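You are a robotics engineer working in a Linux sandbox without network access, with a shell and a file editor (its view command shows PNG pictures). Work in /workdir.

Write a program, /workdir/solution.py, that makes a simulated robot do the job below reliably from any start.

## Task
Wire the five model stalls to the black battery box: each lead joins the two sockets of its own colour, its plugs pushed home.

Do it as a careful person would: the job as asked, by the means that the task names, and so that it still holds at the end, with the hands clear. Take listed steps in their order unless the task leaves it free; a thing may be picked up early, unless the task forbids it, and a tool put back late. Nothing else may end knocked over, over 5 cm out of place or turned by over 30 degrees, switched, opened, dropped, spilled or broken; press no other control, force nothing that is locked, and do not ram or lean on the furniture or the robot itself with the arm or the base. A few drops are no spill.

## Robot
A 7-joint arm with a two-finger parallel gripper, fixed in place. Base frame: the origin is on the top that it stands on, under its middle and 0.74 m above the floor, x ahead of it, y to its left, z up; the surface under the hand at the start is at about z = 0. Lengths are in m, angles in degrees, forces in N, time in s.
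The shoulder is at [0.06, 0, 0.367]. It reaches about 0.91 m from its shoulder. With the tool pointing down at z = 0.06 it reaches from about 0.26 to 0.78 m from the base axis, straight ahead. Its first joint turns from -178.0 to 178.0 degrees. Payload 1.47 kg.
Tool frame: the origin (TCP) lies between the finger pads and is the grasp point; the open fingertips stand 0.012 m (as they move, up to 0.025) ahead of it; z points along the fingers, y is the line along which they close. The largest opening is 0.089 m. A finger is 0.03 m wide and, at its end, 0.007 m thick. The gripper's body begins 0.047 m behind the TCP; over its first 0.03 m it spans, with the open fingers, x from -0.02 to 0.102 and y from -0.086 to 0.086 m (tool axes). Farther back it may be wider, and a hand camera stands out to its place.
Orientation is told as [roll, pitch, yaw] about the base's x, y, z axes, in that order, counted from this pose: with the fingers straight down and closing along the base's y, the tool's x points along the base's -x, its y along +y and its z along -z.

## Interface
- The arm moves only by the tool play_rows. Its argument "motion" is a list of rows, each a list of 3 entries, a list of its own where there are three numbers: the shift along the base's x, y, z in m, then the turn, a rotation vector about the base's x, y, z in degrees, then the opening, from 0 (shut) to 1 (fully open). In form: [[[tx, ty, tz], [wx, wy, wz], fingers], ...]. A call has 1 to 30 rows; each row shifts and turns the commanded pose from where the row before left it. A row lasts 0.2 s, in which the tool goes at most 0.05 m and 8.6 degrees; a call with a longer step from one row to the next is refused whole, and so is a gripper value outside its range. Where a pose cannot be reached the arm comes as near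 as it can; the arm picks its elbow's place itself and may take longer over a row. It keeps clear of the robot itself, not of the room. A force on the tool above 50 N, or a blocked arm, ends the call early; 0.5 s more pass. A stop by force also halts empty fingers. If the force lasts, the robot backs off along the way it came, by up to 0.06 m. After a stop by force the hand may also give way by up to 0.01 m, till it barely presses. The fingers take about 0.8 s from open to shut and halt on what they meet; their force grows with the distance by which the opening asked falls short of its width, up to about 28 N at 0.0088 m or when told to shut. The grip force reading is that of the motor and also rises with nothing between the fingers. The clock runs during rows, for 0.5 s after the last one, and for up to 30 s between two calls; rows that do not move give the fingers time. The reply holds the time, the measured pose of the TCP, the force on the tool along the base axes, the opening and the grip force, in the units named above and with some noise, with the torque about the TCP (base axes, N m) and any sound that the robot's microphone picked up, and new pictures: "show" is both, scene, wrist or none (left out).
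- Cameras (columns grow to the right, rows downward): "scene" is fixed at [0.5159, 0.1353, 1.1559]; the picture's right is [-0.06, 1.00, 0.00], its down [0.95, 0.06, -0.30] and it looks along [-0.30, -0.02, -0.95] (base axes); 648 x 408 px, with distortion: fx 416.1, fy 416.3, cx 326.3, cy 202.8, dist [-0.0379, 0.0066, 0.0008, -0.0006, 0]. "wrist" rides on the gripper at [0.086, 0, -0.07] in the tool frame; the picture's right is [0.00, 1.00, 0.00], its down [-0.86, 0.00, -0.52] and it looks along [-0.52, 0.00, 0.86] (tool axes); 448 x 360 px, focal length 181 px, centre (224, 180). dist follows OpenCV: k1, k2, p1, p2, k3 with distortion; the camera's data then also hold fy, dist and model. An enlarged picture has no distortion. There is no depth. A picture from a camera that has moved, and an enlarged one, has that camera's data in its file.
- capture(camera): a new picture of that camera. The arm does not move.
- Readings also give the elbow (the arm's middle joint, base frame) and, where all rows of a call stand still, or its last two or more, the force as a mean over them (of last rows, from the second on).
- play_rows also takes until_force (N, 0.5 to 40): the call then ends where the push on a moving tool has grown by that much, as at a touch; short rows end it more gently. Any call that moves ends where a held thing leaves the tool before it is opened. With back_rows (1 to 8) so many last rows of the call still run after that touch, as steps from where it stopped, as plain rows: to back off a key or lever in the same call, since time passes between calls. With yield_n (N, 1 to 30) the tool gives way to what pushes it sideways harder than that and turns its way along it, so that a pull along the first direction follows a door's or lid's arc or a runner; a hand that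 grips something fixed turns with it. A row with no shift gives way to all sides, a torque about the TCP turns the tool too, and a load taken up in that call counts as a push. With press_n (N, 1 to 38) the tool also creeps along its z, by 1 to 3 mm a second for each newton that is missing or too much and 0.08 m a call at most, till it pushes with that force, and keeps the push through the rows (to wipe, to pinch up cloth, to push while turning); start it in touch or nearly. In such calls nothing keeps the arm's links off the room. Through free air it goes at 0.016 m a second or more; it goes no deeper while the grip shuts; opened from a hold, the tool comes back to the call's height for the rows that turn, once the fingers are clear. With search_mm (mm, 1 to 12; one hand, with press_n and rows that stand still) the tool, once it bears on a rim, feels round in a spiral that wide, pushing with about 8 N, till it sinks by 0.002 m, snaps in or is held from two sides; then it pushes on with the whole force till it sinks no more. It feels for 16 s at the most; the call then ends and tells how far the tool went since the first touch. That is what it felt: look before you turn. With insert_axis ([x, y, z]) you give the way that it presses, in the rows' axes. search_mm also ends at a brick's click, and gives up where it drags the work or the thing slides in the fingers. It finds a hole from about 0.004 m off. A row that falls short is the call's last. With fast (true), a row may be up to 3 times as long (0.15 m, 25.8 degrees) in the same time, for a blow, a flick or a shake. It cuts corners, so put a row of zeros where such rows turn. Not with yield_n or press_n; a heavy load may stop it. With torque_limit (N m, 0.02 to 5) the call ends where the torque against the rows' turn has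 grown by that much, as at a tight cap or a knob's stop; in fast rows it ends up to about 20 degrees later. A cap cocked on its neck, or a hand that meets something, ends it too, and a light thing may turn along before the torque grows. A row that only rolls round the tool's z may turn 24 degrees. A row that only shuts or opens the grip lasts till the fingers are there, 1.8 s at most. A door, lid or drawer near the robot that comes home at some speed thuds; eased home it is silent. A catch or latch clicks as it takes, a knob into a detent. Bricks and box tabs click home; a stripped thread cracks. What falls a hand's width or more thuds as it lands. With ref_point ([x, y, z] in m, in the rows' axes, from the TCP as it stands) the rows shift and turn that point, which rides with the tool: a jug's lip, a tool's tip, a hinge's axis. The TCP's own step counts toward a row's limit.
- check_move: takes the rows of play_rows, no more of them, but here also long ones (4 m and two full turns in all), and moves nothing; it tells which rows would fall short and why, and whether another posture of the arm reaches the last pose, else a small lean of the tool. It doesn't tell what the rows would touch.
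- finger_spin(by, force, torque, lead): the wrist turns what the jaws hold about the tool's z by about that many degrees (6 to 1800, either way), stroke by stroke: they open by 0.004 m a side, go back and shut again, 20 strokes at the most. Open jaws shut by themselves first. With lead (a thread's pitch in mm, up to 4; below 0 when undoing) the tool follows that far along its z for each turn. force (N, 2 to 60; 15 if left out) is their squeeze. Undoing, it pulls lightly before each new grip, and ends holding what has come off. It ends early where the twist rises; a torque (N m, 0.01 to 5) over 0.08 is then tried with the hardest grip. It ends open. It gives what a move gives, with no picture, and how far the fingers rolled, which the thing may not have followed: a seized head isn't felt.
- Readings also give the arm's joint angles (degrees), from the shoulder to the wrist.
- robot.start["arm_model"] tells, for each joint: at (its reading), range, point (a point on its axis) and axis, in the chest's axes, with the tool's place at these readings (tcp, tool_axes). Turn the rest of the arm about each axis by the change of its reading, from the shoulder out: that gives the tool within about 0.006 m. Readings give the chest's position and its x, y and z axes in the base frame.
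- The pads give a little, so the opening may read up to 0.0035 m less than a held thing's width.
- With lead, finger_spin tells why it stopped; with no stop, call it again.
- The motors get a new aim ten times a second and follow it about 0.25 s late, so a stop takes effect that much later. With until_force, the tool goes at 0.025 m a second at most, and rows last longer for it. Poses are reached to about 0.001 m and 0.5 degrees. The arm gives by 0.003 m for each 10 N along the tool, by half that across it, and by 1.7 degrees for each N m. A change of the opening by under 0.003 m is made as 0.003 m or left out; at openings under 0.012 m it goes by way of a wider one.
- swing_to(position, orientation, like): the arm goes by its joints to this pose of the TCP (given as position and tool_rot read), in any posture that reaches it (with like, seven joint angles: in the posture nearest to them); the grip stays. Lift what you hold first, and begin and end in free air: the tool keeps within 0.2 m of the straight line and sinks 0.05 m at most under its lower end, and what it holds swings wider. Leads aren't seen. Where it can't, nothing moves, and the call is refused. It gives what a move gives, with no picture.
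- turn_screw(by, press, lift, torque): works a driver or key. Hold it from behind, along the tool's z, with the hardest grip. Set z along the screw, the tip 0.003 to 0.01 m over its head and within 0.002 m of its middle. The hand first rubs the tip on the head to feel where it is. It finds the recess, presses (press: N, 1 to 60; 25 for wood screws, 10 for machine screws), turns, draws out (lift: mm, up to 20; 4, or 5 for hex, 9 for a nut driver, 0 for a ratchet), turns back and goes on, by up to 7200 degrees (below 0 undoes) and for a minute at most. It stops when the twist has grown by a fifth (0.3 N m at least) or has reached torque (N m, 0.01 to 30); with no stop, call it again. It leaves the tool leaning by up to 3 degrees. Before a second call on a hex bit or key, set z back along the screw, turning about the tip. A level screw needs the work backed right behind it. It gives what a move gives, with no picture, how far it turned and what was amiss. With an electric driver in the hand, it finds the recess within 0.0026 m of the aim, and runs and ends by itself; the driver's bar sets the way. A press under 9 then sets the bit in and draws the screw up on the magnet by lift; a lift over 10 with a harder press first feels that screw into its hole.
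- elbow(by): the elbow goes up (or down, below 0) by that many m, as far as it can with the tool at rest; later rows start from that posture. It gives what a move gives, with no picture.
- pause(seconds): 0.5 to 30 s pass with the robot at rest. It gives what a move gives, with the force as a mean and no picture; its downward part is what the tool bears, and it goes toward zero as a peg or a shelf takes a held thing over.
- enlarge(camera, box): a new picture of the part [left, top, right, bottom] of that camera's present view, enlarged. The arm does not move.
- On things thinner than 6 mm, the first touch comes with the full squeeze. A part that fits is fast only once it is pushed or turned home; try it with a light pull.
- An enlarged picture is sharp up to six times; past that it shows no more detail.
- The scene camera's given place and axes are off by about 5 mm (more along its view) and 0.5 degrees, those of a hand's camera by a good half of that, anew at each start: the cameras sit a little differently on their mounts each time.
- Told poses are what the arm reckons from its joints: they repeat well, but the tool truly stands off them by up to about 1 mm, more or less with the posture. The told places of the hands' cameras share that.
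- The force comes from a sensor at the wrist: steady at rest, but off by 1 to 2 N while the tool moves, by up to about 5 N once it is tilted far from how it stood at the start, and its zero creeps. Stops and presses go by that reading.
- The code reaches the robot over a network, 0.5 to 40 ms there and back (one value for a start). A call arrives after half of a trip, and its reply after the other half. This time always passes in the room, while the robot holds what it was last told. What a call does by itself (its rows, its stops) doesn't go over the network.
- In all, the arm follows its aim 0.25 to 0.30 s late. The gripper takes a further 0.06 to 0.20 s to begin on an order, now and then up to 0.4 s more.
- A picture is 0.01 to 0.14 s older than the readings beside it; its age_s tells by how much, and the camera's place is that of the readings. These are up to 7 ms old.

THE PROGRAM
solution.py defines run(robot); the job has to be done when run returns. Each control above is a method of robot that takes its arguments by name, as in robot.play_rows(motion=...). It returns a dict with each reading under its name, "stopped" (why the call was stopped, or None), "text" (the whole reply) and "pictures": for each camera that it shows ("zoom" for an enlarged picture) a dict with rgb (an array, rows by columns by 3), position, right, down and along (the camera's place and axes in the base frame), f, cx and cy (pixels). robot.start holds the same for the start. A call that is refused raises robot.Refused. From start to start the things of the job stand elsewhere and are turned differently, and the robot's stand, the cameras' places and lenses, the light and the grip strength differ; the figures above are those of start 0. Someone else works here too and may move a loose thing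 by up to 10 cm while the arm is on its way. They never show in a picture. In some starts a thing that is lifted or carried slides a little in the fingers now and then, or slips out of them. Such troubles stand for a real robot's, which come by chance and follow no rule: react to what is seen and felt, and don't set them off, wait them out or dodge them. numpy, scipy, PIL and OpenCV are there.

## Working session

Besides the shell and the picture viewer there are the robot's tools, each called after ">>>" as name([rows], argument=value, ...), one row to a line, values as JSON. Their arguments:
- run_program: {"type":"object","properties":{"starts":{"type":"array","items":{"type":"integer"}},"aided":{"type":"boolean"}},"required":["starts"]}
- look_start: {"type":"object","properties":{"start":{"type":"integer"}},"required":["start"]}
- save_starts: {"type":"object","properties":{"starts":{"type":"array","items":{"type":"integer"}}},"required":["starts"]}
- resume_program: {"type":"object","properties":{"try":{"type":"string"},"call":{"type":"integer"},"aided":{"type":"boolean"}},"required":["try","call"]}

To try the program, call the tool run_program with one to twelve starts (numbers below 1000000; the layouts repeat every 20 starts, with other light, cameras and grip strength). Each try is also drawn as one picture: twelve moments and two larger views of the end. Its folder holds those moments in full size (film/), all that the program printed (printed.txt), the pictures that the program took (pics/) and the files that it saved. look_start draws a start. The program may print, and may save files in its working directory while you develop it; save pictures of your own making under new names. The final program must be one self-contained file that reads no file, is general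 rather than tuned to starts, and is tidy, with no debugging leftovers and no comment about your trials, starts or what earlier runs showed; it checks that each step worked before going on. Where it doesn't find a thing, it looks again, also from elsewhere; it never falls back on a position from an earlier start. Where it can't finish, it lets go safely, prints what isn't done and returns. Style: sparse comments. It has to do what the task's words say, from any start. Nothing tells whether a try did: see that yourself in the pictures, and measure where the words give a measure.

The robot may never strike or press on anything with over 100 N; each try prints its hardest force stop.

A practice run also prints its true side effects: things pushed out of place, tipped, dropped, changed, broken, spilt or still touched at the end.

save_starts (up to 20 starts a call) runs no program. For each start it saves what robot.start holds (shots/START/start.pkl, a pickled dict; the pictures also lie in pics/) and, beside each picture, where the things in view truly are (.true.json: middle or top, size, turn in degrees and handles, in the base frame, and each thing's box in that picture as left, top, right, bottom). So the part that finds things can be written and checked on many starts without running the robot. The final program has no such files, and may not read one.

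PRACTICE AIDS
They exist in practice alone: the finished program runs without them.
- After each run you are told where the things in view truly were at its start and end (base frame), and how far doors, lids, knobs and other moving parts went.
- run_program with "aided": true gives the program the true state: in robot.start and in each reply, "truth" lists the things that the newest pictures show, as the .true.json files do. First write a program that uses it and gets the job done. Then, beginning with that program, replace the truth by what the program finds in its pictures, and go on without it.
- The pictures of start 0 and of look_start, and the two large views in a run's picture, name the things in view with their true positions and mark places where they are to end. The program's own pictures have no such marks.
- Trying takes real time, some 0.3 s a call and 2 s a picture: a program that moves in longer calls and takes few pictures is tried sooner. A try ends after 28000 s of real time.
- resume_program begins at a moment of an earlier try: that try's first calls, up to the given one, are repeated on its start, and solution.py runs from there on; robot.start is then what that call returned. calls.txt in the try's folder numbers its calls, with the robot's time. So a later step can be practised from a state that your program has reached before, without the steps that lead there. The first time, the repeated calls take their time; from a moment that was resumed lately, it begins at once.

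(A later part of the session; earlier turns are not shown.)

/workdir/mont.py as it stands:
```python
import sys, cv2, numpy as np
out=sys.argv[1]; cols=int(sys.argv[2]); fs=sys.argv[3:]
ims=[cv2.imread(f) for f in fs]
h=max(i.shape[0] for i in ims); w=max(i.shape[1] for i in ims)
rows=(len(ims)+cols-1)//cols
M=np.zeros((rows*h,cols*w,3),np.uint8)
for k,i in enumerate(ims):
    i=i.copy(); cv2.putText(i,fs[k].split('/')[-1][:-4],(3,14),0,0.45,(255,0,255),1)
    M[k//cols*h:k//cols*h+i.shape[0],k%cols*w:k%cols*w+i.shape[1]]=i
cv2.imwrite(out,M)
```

```bash
cd /workdir
cat > src/kin.py <<'EOF'
import numpy as np
import cv2
from scipy.optimize import least_squares
from scipy.spatial.transform import Rotation

UP = np.array([0.0, 0.0, 1.0])
TOOL_DOWN = np.diag([-1.0, 1.0, -1.0])


def unit(v):
    return v / np.linalg.norm(v, axis=-1, keepdims=True)


def heading(deg):
    a = np.radians(deg)
    return np.stack([np.cos(a), np.sin(a), np.zeros_like(a)], -1)


def bearing(v):
    return np.degrees(np.arctan2(v[..., 1], v[..., 0]))


def wrap(deg):
    return (deg + 180.0) % 360.0 - 180.0


def tool_axes(side, lean):
    """Hand with its camera toward the bearing `side`, the fingers swung that way by `lean`."""
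    return Rotation.from_euler("yz", [lean, side - 180.0], degrees=True).as_matrix() @ TOOL_DOWN


class Kinematics:
    def __init__(self, start):
        model = start["arm_model"]
        chest = np.array(start["chest position"])
        self.zero = np.radians(model["at"])
        self.low, self.high = np.radians(model["range"]).T
        self.points = np.array(model["point"]) + chest
        self.axes = unit(np.array(model["axis"]))
        self.tcp = np.array(model["tcp"]) + chest
        self.tool = np.array(model["tool_axes"]).T
        self.skew = np.array([np.cross(np.eye(3), a) for a in self.axes])

    def forward(self, q):
        n = len(q)
        rot, shift = np.tile(np.eye(3), (n, 1, 1)), np.zeros((n, 3))
        points, axes = np.empty((n, 7, 3)), np.empty((n, 7, 3))
        for j in range(7):
            points[:, j] = rot @ self.points[j] + shift
            axes[:, j] = rot @ self.axes[j]
            a = (q[:, j] - self.zero[j])[:, None, None]
            k = self.skew[j]
            rot = rot @ (np.eye(3) + np.sin(a) * k + (1 - np.cos(a)) * (k @ k))
            shift = points[:, j] - rot @ self.points[j]
        return rot @ self.tcp + shift, rot @ self.tool, points, axes

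    def follow(self, q, places, turns, rounds, settle=0.0):
        """Joints near q that reach the poses, and by how much they miss."""
        for k in range(rounds + 1):
            tcp, rot, points, axes = self.forward(q)
            twist = Rotation.from_matrix(turns @ rot.transpose(0, 2, 1)).as_rotvec()
            error = np.hstack([places - tcp, 0.2 * twist])
            if k == rounds:
                return q, np.linalg.norm(error, axis=1)
            jac = np.concatenate([np.cross(axes, tcp[:, None] - points), 0.2 * axes], 2)
            room = np.minimum(q - self.low, self.high - q)
            drift = 0.5 * np.sign(self.low + self.high - 2 * q) * np.clip(0.15 - room, 0, None)
            drift[:, 2] -= settle * q[:, 2] * (k < rounds - 3)
            weighted = np.clip(room / 0.1, 0.05, 1.0)[:, :, None] * jac
            gram = jac.transpose(0, 2, 1) @ weighted + 2e-5 * np.eye(6)
            rest = error - np.einsum("nji,nj->ni", jac, drift)
            step = (weighted @ np.linalg.solve(gram, rest[:, :, None]))[:, :, 0] + drift
            step /= np.maximum(1.0, np.abs(step).max(1, keepdims=True) / 0.3)
            q = np.clip(q + step, self.low + 0.01, self.high - 0.01)

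    def postures(self, places, turns):
        """An elbow-up posture for each pose, and its cost (infinite where there is none)."""
        n = len(places)
        wrist = places - 0.25 * turns[:, :, 2]
        out = bearing(wrist - self.points[0])
        level = np.cross(turns[:, :, 1], UP)
        last = wrap(out - bearing(level) - 180.0)
        seeds = np.tile([0.0, 20.0, 0.0, 130.0, 0.0, 60.0, 0.0], (3, n, 1))
        seeds[:, :, 0] = out
        seeds[:, :, 6] = np.clip([last, last - 360.0, last + 360.0], -165, 165)
        q, miss = self.follow(np.radians(seeds.reshape(-1, 7)), np.tile(places, (3, 1)),
                              np.tile(turns, (3, 1, 1)), 30, settle=0.15)
        cost = np.where(miss < 0.001, self.strain(q), np.inf).reshape(3, n)
        best = cost.argmin(0)
        return q.reshape(3, n, 7)[best, np.arange(n)], cost.min(0)

    def strain(self, q):
        deg = np.degrees(q)
        return ((deg[:, 2] / 60) ** 2 + (deg[:, 4] / 90) ** 2 + np.clip((deg[:, 3] - 150) / 15, 0, None) ** 2
                + np.clip((25 - deg[:, 5]) / 20, 0, None) ** 2)
EOF
cat > src/arm.py <<'EOF'


class Arm:
    """Keeps the commanded pose and turns poses into rows."""

    def __init__(self, robot):
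        self.robot = robot
        self.kin = Kinematics(robot.start)
        self.grip = 1.0
        self.note(robot.start)
        self.rebase()

    def note(self, reply):
        self.state = reply
        self.q = np.radians(reply["joint angles"])
        self.tcp = np.array(reply["position"])
        self.axes = Rotation.from_euler("xyz", reply["tool_rot"], degrees=True).as_matrix() @ TOOL_DOWN
        self.force = np.array(reply.get("mean force", reply["ft_force"]))
        return reply

    def rebase(self):
        self.place, self.turn = self.tcp.copy(), self.axes.copy()

    def rows(self, poses, step=0.04, swing=7.0, start=None):
        rows = []
        place, turn = start or (self.place, self.turn)
        for next_place, next_turn in poses:
            shift = next_place - place
            twist = Rotation.from_matrix(next_turn @ turn.T).as_rotvec(degrees=True)
            n = int(max(1, np.ceil(np.linalg.norm(shift) / step), np.ceil(np.linalg.norm(twist) / swing)))
            rows += [[(shift / n).tolist(), (twist / n).tolist(), self.grip]] * n
            place, turn = next_place, next_turn
        return rows

    def play(self, poses, step=0.04, **options):
        """Runs through the poses; true if the last one was reached without a stop."""
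        rows = self.rows(poses, step)
        for k in range(0, len(rows), 30):
            reply = self.note(self.robot.play_rows(motion=rows[k:k + 30], **options))
            if reply["stopped"]:
                self.rebase()
                return False
        self.place, self.turn = np.array(poses[-1][0]), poses[-1][1]
        off = Rotation.from_matrix(self.turn @ self.axes.T).magnitude()
        if np.linalg.norm(self.place - self.tcp) > 0.012 or off > 0.06:
            self.rebase()
            return False
        return True

    def line(self, place, turn=None, **options):
        return self.play([(np.asarray(place, float), self.turn if turn is None else turn)], **options)

    def fingers(self, width):
        self.grip = float(np.clip(width / 0.0887, 0.0, 1.0))
        self.note(self.robot.play_rows(motion=[[[0, 0, 0], [0, 0, 0], self.grip]]))
        return self.state["opening"]

    def arc(self, q_from, start, q_to, end):
        """Poses along the straight way in joint space, bent to meet both ends exactly."""
        n = int(np.clip(np.abs(q_to - q_from).max() / 0.11, 2, 28))
        t = np.linspace(0, 1, n + 1)[:, None]
        q = q_from + t * (q_to - q_from)
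        tcp, rot, _, _ = self.kin.forward(q)
        tcp += (1 - t) * (start[0] - tcp[0]) + t * (end[0] - tcp[-1])
        tcp[:, 2] = np.maximum(tcp[:, 2], (start[0][2] + t * (end[0][2] - start[0][2]))[:, 0])
        return list(zip(tcp[1:-1], rot[1:-1])) + [end], q

    def travel(self, place, turn):
        place = np.asarray(place, float)
        q, cost = self.kin.postures(place[None], turn[None])
        poses, _ = self.arc(self.q, (self.place, self.turn), q[0], (place, turn))
        ok = self.play(poses)
        print('travel', place.round(3), np.degrees(q[0]).round(0), cost.round(2), self.state['joint angles'], ok, self.state['stopped'])
        return ok
EOF
cat > src/dev.py <<'EOF'


import pickle
np.set_printoptions(precision=4, suppress=True, linewidth=170)
def snap(a, name, cam='wrist', box=None):
    d = a.robot.capture(camera=cam) if box is None else a.robot.enlarge(camera=cam, box=box)
    pic = dict(list(d['pictures'].values())[0]); pic['tcp'] = a.tcp; pic['R'] = a.axes; pic['opening'] = a.state['opening']; pic['truth'] = d.get('truth')
    pickle.dump(pic, open(name + '.pkl', 'wb')); cv2.imwrite(name + '.png', pic['rgb'][..., ::-1])
    return pic
def shot(a, n, X, r=80):
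    p = a.robot.start['pictures']['scene']
    d = np.array(X) - p['position']; z = d @ p['along']
    u, v = p['cx'] + p['f'] * (d @ p['right']) / z, p['cy'] + p['f'] * (d @ p['down']) / z
    u = min(max(u, r), 648 - r); v = min(max(v, r*.63), 408 - r*.63)
    return snap(a, n, 'scene', [int(u - r), int(v - r * .63), int(u + r), int(v + r * .63)])
def brief(d):
    return ' | '.join(l for l in d['text'].split('\n') if not l.startswith(('chest', 'elbow', 'joint', 'truth')))[:600]
EOF
cat > exp1.py <<'EOF'


def run(robot):
    a = Arm(robot)
    M = np.array([0.275, -0.05, 0])
    box = {c: M + [-0.07, 0.052 * (i - 2), 0.042] for i, c in enumerate('blue yellow red white green'.split())}
    stall = {c: M + [0.01, 0.064 * (i - 2), 0.028] for i, c in enumerate('white blue green yellow red'.split())}
    known = {}
    def truth(col):
        t = [t for t in robot.capture(camera='scene')['truth'] if t['name'] == col + ' plug']
        return t
    def pick(c, yaw, tag):
        u = heading(yaw); R = tool_axes(yaw, 60); P = c - 0.0173 * u + 0.0195 * UP
        a.grip = 0.028 / 0.0887
        a.travel(P + [0, 0, 0.1], R); snap(a, tag + 'g0')
        a.line(P + [0, 0, 0.004]); a.line(P - [0, 0, 0.004], step=0.002, until_force=3); print('touch', a.tcp - P)
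        a.line(a.tcp + [0, 0, 0.0008]); print('grip', a.fingers(0))
        a.line(P + [0, 0, 0.12]); snap(a, tag + 'g1z', 'wrist', [168, 165, 280, 255])
    def insert(S, phi, tag):
        h = heading(phi); R = tool_axes(phi, -30)
        P = S + 0.0195 * h + (0.0173 + 0.023) * UP
        a.travel(P + [0, 0, 0.08], R); snap(a, tag + 'i0')
        a.line(P + [0, 0, 0.006]); snap(a, tag + 'i1'); snap(a, tag + 'i1z', 'wrist', [168, 150, 280, 240])
        a.line(P + [0, 0, -0.014], step=0.002, until_force=3); print('touch', a.tcp - P, brief(a.state)); snap(a, tag + 'i2z', 'wrist', [168, 150, 280, 240])
        a.note(robot.play_rows(motion=[[[0, 0, 0], [0, 0, 0], 0]] * 10, press_n=30, search_mm=4, insert_axis=[0, 0, -1])); a.rebase()
        print('press', a.tcp - P, brief(a.state)); snap(a, tag + 'i3z', 'wrist', [168, 150, 280, 240])
        a.fingers(0.026); print('open', a.tcp - P, brief(a.state)); snap(a, tag + 'i4z', 'wrist', [168, 150, 280, 240])
        a.line(a.tcp - 0.04 * R[:, 2]); snap(a, tag + 'i5'); a.line(a.tcp + 0.1 * UP)
    def look(tag):
        a.travel([0.42, 0.45, 0.3], tool_axes(0, 0)); p = shot(a, tag, [0.27, 0.0, 0.02], 175)
        return p['truth']
    T = look('s0')
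    for k, (col, S, phi) in enumerate([('white', box, 0), ('white', stall, 60), ('red', stall, 60), ('red', box, 0)]):
        ts = [t for t in T if t['name'] == col + ' plug']; print(ts)
        ts = [t for t in ts if t['tilt'] > 60 and t['tilt'] < 120]
        t = min(ts, key=lambda t: t['centre'][1])
        pick(np.array(t['centre']) + 0.001 * heading(t['yaw'] - 90), t['yaw'] - 90, f'p{k}')
        insert(S[col], phi, f'p{k}')
        T = look(f's{k + 1}')
    print([t for t in T if 'plug' in t['name'] and t['name'][0] in 'wr'])
EOF
cat src/kin.py src/arm.py src/dev.py exp1.py > solution.py
```

```text
(no output)
```

>>> run_program(starts=[0], aided=true)

```text
start 0: the program ran to its end; ended at 162 s after 102 calls; force stops 3, the hardest at 70 N; side effects: none; picture: runs/006_start0/film.png
truly, at the start (base frame, m): red lead middle [0.331, 0.265, 0.016]; red plug middle [0.209, 0.286, 0.02], turned -90.0 degrees; red plug middle [0.209, 0.244, 0.02], turned -90.0 degrees; yellow lead middle [0.334, -0.32, 0.016]; yellow plug middle [0.217, -0.283, 0.02], turned -98.0 degrees; yellow plug middle [0.211, -0.324, 0.02], turned -98.0 degrees; green lead middle [0.323, -0.403, 0.016]; green plug middle [0.205, -0.366, 0.02], turned -98.0 degrees; green plug middle [0.2, -0.408, 0.02], turned -98.0 degrees; blue lead middle [0.331, 0.345, 0.016]; blue plug middle [0.209, 0.366, 0.02], turned -90.0 degrees; blue plug middle [0.209, 0.324, 0.02], turned -90.0 degrees; white lead middle [0.331, 0.185, 0.016]; white plug middle [0.209, 0.206, 0.02], turned -90.0 degrees; white plug middle [0.209, 0.164, 0.02], turned -90.0 degrees; wide lead board middle [0.305, 0.265, 0.007], turned -90.0 degrees
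truly, at the end (base frame, m): red lead middle [0.273, 0.053, 0.063]; red plug middle [0.257, -0.064, 0.037], turned 116.0 degrees; red plug middle [0.283, 0.078, 0.045], turned 151.0 degrees; yellow lead middle [0.334, -0.32, 0.016]; yellow plug middle [0.217, -0.283, 0.02], turned -98.0 degrees; yellow plug middle [0.211, -0.324, 0.02], turned -98.0 degrees; green lead middle [0.323, -0.403, 0.016]; green plug middle [0.205, -0.366, 0.02], turned -98.0 degrees; green plug middle [0.2, -0.408, 0.02], turned -98.0 degrees; blue lead middle [0.331, 0.345, 0.016]; blue plug middle [0.209, 0.366, 0.02], turned -90.0 degrees; blue plug middle [0.209, 0.325, 0.02], turned -90.0 degrees; white lead middle [0.319, 0.049, 0.059]; white plug middle [0.294, 0.183, 0.02], turned -125.0 degrees; white plug middle [0.205, 0.001, 0.057], turned 92.0 degrees; glue bottle middle [0.595, 0.55, 0.088], turned -100.0 degrees
04, -0.2, 0.07] | opening: 0.0243 | finger_force: 0.1 | stops so far: 3, the hardest at 70 N
travel [0.42 0.45 0.3 ] [51. 22. -0. 93. -0. 65. 51.] [0.] [10.8, 31.5, 51.8, 91.5, -25.5, 70.1, 67.4] True None
[{'name': 'red plug', 'centre': [0.198, 0.293, 0.02], 'size': [0.012, 0.012, 0.048], 'yaw': 38.0, 'tilt': 90, 'foot_top_z': [0.014, 0.026]}, {'name': 'red plug', 'centre': [0.282, 0.078, 0.045], 'size': [0.012, 0.012, 0.048], 'yaw': 151.0, 'tilt': 3, 'foot_top_z': [0.02, 0.069]}]
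travel [0.188 0.306 0.14 ] [ 91.  32.  -1. 120. -32.  83. 162.] [0.13] [59.3, 37.2, 32.9, 117.7, -45.1, 94.1, 173.3] True None
touch [-0.0002  0.0008  0.0041]
grip 0.012
travel [ 0.224 -0.05   0.162] [-10. -14.  -0. 162.  -6.  62.  -6.] [0.67] [4.9, -14.9, -16.6, 162.2, -10.2, 62.1, -3.0] True None
touch [0.     0.     0.0029] time: 136.7 | position: [0.2245, -0.05, 0.0852] | tool_rot: [-0.3, -30.4, -179.6] | ft_force: [0.1, -0.2, 2.2] | moment: [0.02, 0.19, -0.02] | opening: 0.012 | finger_force: 28.3 | stops so far: 3, the hardest at 70 N | stopped in row 5: the force on the tool changed by as much as was asked; the commanded pose now lies on the row's line, as far along as the tool got
press [-0.0015  0.0005 -0.0002] time: 153.9 | position: [0.223, -0.0495, 0.0821] | tool_rot: [0.1, -30.4, -178.6] | ft_force: [-0.2, -0.3, 4.6] | mean force: [1.29, -1.0, 6.82] | moment: [0.01, 0.3, -0.04] | opening: 0.012 | finger_force: 28.3 | the tool went since the first touch: [-0.0018, 0.0008, -0.0025] | stops so far: 3, the hardest at 70 N
open [-0.0014  0.0003 -0.0003] time: 155.5 | position: [0.2231, -0.0497, 0.082] | tool_rot: [0.1, -30.4, -178.6] | ft_force: [0.2, -0.2, -0.8] | mean force: [0.35, -0.56, -0.77] | moment: [0.01, 0.09, -0.03] | opening: 0.026 | finger_force: 0.0 | stops so far: 3, the hardest at 70 N
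travel [0.42 0.45 0.3 ] [51. 22. -0. 93. -0. 65. 51.] [0.] [38.3, 22.6, 16.0, 93.1, -7.5, 65.4, 55.3] True None
[{'name': 'red plug', 'centre': [0.257, -0.064, 0.037], 'size': [0.012, 0.012, 0.048], 'yaw': 116.0, 'tilt': 76, 'foot_top_z': [0.024, 0.05]}, {'name': 'red plug', 'centre': [0.283, 0.078, 0.045], 'size': [0.012, 0.012, 0.048], 'yaw': 151.0, 'tilt': 1, 'foot_top_z': [0.021, 0.069]}, {'name': 'white plug', 'centre': [0.294, 0.183, 0.02], 'size': [0.012, 0.012, 0.048], 'yaw': -125.0, 'tilt': 90, 'foot_top_z': [0.014, 0.026]}, {'name': 'white plug', 'centre': [0.205, 0.001, 0.057], 'size': [0.012, 0.012, 0.048], 'yaw': 92.0, 'tilt': 1, 'foot_top_z': [0.033, 0.081]}]
```

```bash
cd /workdir; cat runs/$(ls runs | tail -1)/printed.txt | cut -c1-560
```

```text
travel [0.42 0.45 0.3 ] [51. 22. -0. 93. -0. 65. 51.] [0.] [60.2, 22.1, -10.7, 92.8, 4.6, 65.6, 48.2] True None
[{'name': 'white plug', 'centre': [0.209, 0.206, 0.02], 'size': [0.012, 0.012, 0.048], 'yaw': -90.0, 'tilt': 90, 'foot_top_z': [0.014, 0.026]}, {'name': 'white plug', 'centre': [0.209, 0.164, 0.02], 'size': [0.012, 0.012, 0.048], 'yaw': -90.0, 'tilt': 90, 'foot_top_z': [0.014, 0.026]}]
travel [0.225 0.164 0.14 ] [  20.   24.    4.  133.   20.   81. -169.] [0.05] [15.6, 24.5, 8.1, 132.8, 18.4, 80.4, -168.3] True None
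touch [0.0006 0.0002 0.    ]
grip 0.012
travel [0.224 0.002 0.162] [  0. -15.   0. 163.   0.  62.   0.] [0.75] [0.8, -14.8, -0.2, 162.8, 0.0, 62.3, 0.4] True None
touch [ 0.0012 -0.0003 -0.0014] time: 32.9 | position: [0.2257, 0.0017, 0.0809] | tool_rot: [0.1, -30.1, 179.7] | ft_force: [0.8, 0.2, -2.1] | moment: [0.04, 0.08, -0.03] | opening: 0.012 | finger_force: 27.8 | stopped in row 6: the force on the tool changed by as much as was asked; the commanded pose now lies on the row's line, as far along as the tool got
press [ 0.0024  0.0002 -0.0094] time: 36.6 | position: [0.2269, 0.0022, 0.0729] | tool_rot: [0.2, -32.0, 179.9] | ft_force: [-0.2, 0.2, 0.4] | mean force: [0.8, 0.17, 9.72] | moment: [0.0, -0.05, 0.0] | opening: 0.012 | finger_force: 28.0 | the tool went since the first touch: [0.001, 0.0003, -0.0063] | heard: snap | stopped in row 10: it sank and bears again, or is held from two sides; the commanded pose is now the measured one
open [ 0.0025  0.0003 -0.0091] time: 37.8 | position: [0.227, 0.0023, 0.0732] | tool_rot: [0.3, -32.2, 179.9] | ft_force: [-0.4, 0.3, 0.7] | mean force: [-0.3, 0.21, 0.42] | moment: [-0.02, -0.05, -0.02] | opening: 0.026 | finger_force: 0.1
travel [0.42 0.45 0.3 ] [51. 22. -0. 93. -0. 65. 51.] [0.] [32.8, 23.6, 22.3, 92.3, -9.2, 66.3, 57.3] True None
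[{'name': 'white plug', 'centre': [0.286, 0.178, 0.02], 'size': [0.012, 0.012, 0.048], 'yaw': -119.0, 'tilt': 89, 'foot_top_z': [0.014, 0.027]}, {'name': 'white plug', 'centre': [0.206, 0.002, 0.057], 'size': [0.012, 0.012, 0.048], 'yaw': 91.0, 'tilt': 3, 'foot_top_z': [0.033, 0.081]}]
travel [0.3  0.17 0.14] [   8.   27.    2.  129.   33.   80. -164.] [0.13] [-34.6, 35.6, 44.1, 131.0, 13.9, 70.5, -147.0] True None
touch [-0.0008  0.0007  0.0213]
grip 0.0
travel [ 0.295 -0.161  0.148] [-17.  -6.  -1. 160. -46.  43. -39.] [0.71] [-41.6, -7.1, 23.6, 160.4, -42.0, 40.6, -42.5] True None
touch [ 0.0015 -0.0001  0.0009] time: 64.4 | position: [0.2963, -0.1612, 0.0692] | tool_rot: [0.0, -29.4, -119.8] | ft_force: [-0.3, -0.8, -0.3] | moment: [0.09, -0.04, -0.02] | opening: 0.0 | finger_force: 0.1 | stops so far: 2, the hardest at 70 N | stopped in row 4: the force on the tool passed its limit at 50 N (the readings are from after the stop); the commanded pose is now the measured one
press [0.0012 0.0001 0.0001] time: 65.4 | position: [0.296, -0.161, 0.0684] | tool_rot: [0.0, -28.9, -119.5] | ft_force: [-0.1, -0.9, -0.3] | mean force: [-1.91, -0.33, 3.98] | moment: [0.07, -0.02, -0.03] | opening: 0.0 | finger_force: 0.1 | stops so far: 3, the hardest at 70 N | stopped in row 3: the force on the tool passed its limit at 50 N (the readings are from after the stop); the commanded pose is now the measured one
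open [-0.0034  0.0018 -0.0006] time: 66.6 | position: [0.2914, -0.1593, 0.0677] | tool_rot: [-0.3, -29.1, -119.4] | ft_force: [-7.4, 2.2, 2.9] | mean force: [-4.6, 1.23, 1.63] | moment: [0.08, -0.11, 0.01] | opening: 0.0243 | finger_force: 0.1 | stops so far: 3, the hardest at 70 N
travel [0.42 0.45 0.3 ] [51. 22. -0. 93. -0. 65. 51.] [0.] [13.7, 29.1, 47.1, 92.3, -22.4, 68.4, 65.8] True None
[{'name': 'red plug', 'centre': [0.209, 0.286, 0.02], 'size': [0.012, 0.012, 0.048], 'yaw': -90.0, 'tilt': 90, 'foot_top_z': [0.014, 0.026]}, {'name': 'red plug', 'centre': [0.209, 0.244, 0.02], 'size': [0.012, 0.012, 0.048], 'yaw': -90.0, 'tilt': 90, 'foot_top_z': [0.014, 0.026]}]
travel [0.225 0.244 0.14 ] [  32.   29.    1.  125.   28.   83. -165.] [0.1] [-38.9, 82.4, 73.7, 124.3, -33.2, 85.7, -107.6] True None
touch [-0.0007 -0.0001  0.0002]
grip 0.012
travel [0.295 0.095 0.148] [ 33.   1.  -1. 150. -16.  57. -16.] [0.03] [-52.6, 8.9, 84.4, 149.3, -25.3, 60.3, -7.7] True None
touch [ 0.      0.0009 -0.0012] time: 100.7 | position: [0.2948, 0.0958, 0.0671] | tool_rot: [0.4, -29.7, -120.0] | ft_force: [-1.4, -0.6, 0.2] | moment: [0.04, -0.15, 0.03] | opening: 0.012 | finger_force: 28.2 | stops so far: 3, the hardest at 70 N | stopped in row 7: the force on the tool changed by as much as was asked; the commanded pose now lies on the row's line, as far along as the tool got
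press [-0.005   0.0004 -0.0081] time: 112.4 | position: [0.2898, 0.0953, 0.0602] | tool_rot: [4.3, -29.3, -121.2] | ft_force: [-0.4, 0.0, 0.8] | mean force: [-0.67, -0.05, 9.4] | moment: [0.06, -0.02, 0.01] | opening: 0.012 | finger_force: 28.0 | the tool went since the first touch: [-0.0052, -0.0003, -0.0058] | stops so far: 3, the hardest at 70 N | stopped in row 10: it sank and bears again, or is held from two sides; the commanded pose is now the measured one
open [-0.0089  0.0018 -0.0078] time: 113.6 | position: [0.2859, 0.0967, 0.0605] | tool_rot: [4.2, -29.3, -120.9] | ft_force: [-7.2, 2.9, 3.3] | mean force: [-4.86, 1.48, 2.63] | moment: [0.04, -0.2, 0.07] | opening: 0.0243 | finger_force: 0.1 | stops so far: 3, the hardest at 70 N
travel [0.42 0.45 0.3 ] [51. 22. -0. 93. -0. 65. 51.] [0.] [10.8, 31.5, 51.8, 91.5, -25.5, 70.1, 67.4] True None
[{'name': 'red plug', 'centre': [0.198, 0.293, 0.02], 'size': [0.012, 0.012, 0.048], 'yaw': 38.0, 'tilt': 90, 'foot_top_z': [0.014, 0.026]}, {'name': 'red plug', 'centre': [0.282, 0.078, 0.045], 'size': [0.012, 0.012, 0.048], 'yaw': 151.0, 'tilt': 3, 'foot_top_z': [0.02, 0.069]}]
travel [0.188 0.306 0.14 ] [ 91.  32.  -1. 120. -32.  83. 162.] [0.13] [59.3, 37.2, 32.9, 117.7, -45.1, 94.1, 173.3] True None
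touch [-0.0002  0.0008  0.0041]
grip 0.012
travel [ 0.224 -0.05   0.162] [-10. -14.  -0. 162.  -6.  62.  -6.] [0.67] [4.9, -14.9, -16.6, 162.2, -10.2, 62.1, -3.0] True None
touch [0.     0.     0.0029] time: 136.7 | position: [0.2245, -0.05, 0.0852] | tool_rot: [-0.3, -30.4, -179.6] | ft_force: [0.1, -0.2, 2.2] | moment: [0.02, 0.19, -0.02] | opening: 0.012 | finger_force: 28.3 | stops so far: 3, the hardest at 70 N | stopped in row 5: the force on the tool changed by as much as was asked; the commanded pose now lies on the row's line, as far along as the tool got
press [-0.0015  0.0005 -0.0002] time: 153.9 | position: [0.223, -0.0495, 0.0821] | tool_rot: [0.1, -30.4, -178.6] | ft_force: [-0.2, -0.3, 4.6] | mean force: [1.29, -1.0, 6.82] | moment: [0.01, 0.3, -0.04] | opening: 0.012 | finger_force: 28.3 | the tool went since the first touch: [-0.0018, 0.0008, -0.0025] | stops so far: 3, the hardest at 70 N
open [-0.0014  0.0003 -0.0003] time: 155.5 | position: [0.2231, -0.0497, 0.082] | tool_rot: [0.1, -30.4, -178.6] | ft_force: [0.2, -0.2, -0.8] | mean force: [0.35, -0.56, -0.77] | moment: [0.01, 0.09, -0.03] | opening: 0.026 | finger_force: 0.0 | stops so far: 3, the hardest at 70 N
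travel [0.42 0.45 0.3 ] [51. 22. -0. 93. -0. 65. 51.] [0.] [38.3, 22.6, 16.0, 93.1, -7.5, 65.4, 55.3] True None
[{'name': 'red plug', 'centre': [0.257, -0.064, 0.037], 'size': [0.012, 0.012, 0.048], 'yaw': 116.0, 'tilt': 76, 'foot_top_z': [0.024, 0.05]}, {'name': 'red plug', 'centre': [0.283, 0.078, 0.045], 'size': [0.012, 0.012, 0.048], 'yaw': 151.0, 'tilt': 1, 'foot_top_z': [0.021, 0.069]}, {'name': 'white plug', 'centre': [0.294, 0.183, 0.02], 'size': [0.012, 0.012, 0.048], 'yaw': -125.0, 'tilt': 90, 'foot_top_z': [0.014, 0.026]}, {'name': 'white plug', 'centre': [0.205, 0.001, 0.057], 'size': [0.012, 0.012, 0.048], 'yaw': 92.0, 'tilt': 1, 'foot_top_z': [0.033,
```

```bash
cd /workdir/runs/006_start0; python3 ../../mont.py ../../v/a.png 3 p0i0.png p0i1.png p0i1z.png p0i4z.png p0i5.png p1g0.png p1i1.png p2i1.png p2i4z.png; python3 ../../mont.py ../../v/b.png 2 s1.png s2.png s3.png s4.png
```

```text
(no output)
```

View /workdir/v/a.png

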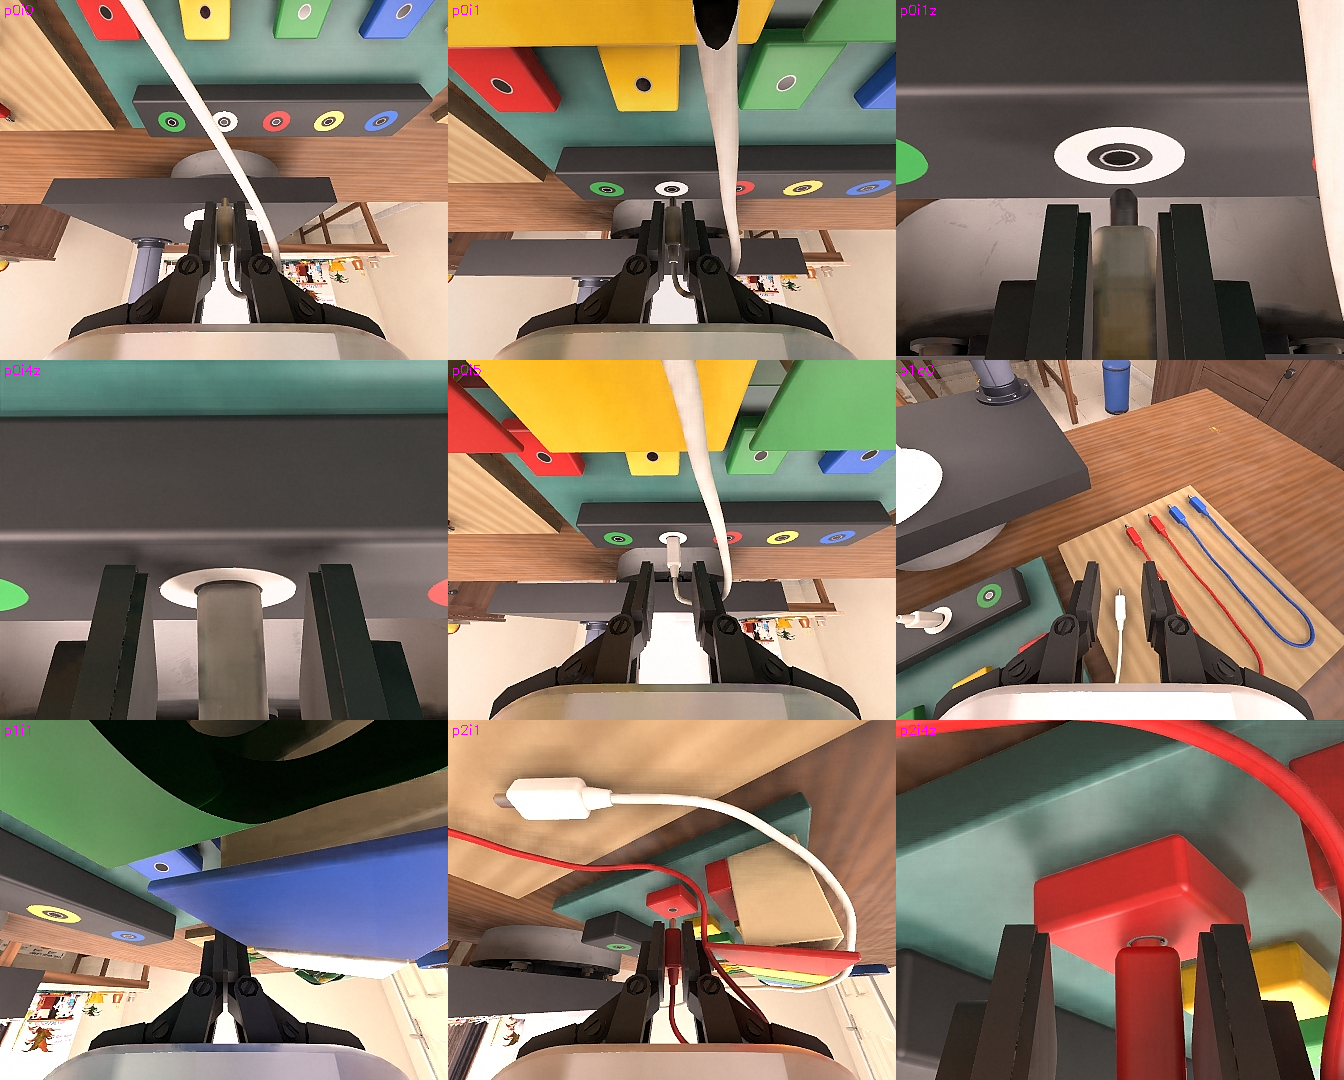

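View /workdir/v/b.png

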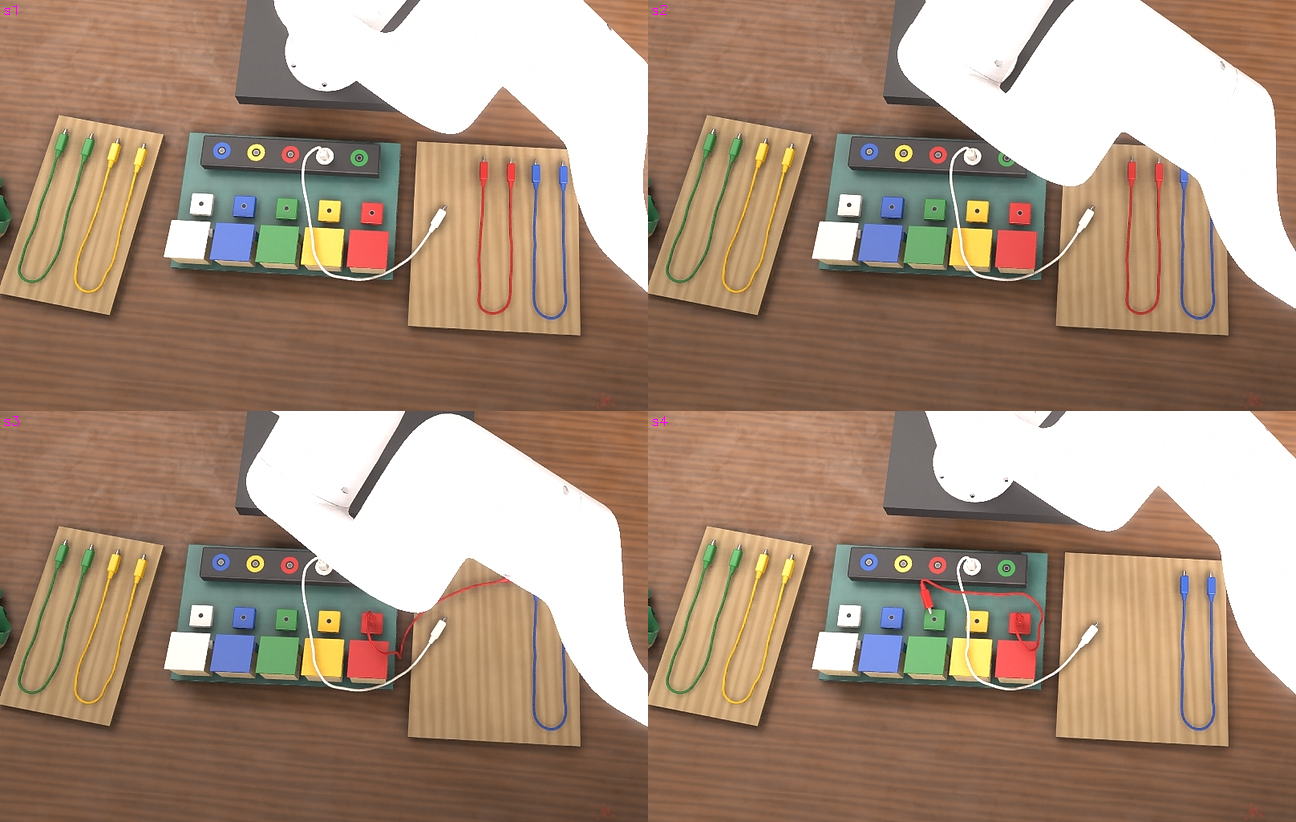

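```bash
cd /workdir
cat >> src/arm.py <<'EOF'

    def swing(self, place, turn, q):
        angles = Rotation.from_matrix(turn @ TOOL_DOWN).as_euler("xyz", degrees=True)
        try:
            reply = self.robot.swing_to(position=list(map(float, place)), orientation=angles.tolist(),
                                        like=np.degrees(q).tolist())
        except self.robot.Refused as e:
            print('refused', e)
            return False
        self.note(reply)
        self.rebase()
        return not reply["stopped"] and np.linalg.norm(self.tcp - place) < 0.005
EOF
cat > exp2.py <<'EOF'


LENS = np.array([0.086, 0.0, -0.07])
def run(robot):
    import time
    a = Arm(robot)
    def view(tag, cam, side, lean, zooms=()):
        R = tool_axes(side, lean); P = np.array(cam) - R @ LENS
        q, c = a.kin.postures(P[None], R[None])
        ok = a.swing(P, R, q[0]); print(tag, ok, c, np.degrees(q[0]).round(0), a.state['joint angles'], a.state['time'])
        snap(a, tag)
        for k, b in enumerate(zooms): snap(a, f'{tag}z{k}', 'wrist', b)
    mid = [112, 90, 336, 270]
    view('a', [0.30, 0.20, 0.45], 150, 31)
    view('b', [0.30, -0.12, 0.45], -150, 31)
    view('c', [0.27, 0.08, 0.30], 120, 31, [mid])
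    view('d', [0.27, -0.02, 0.30], -120, 31, [mid])
    view('e', [0.47, 0.03, 0.26], 0, -10, [[112, 30, 336, 210]])
    view('f', [0.25, 0.30, 0.20], 180, 31, [mid])
    view('g', [0.25, -0.24, 0.20], 180, 31, [mid])
EOF
cat src/kin.py src/arm.py src/dev.py exp2.py > solution.py
```

```text
(no output)
```

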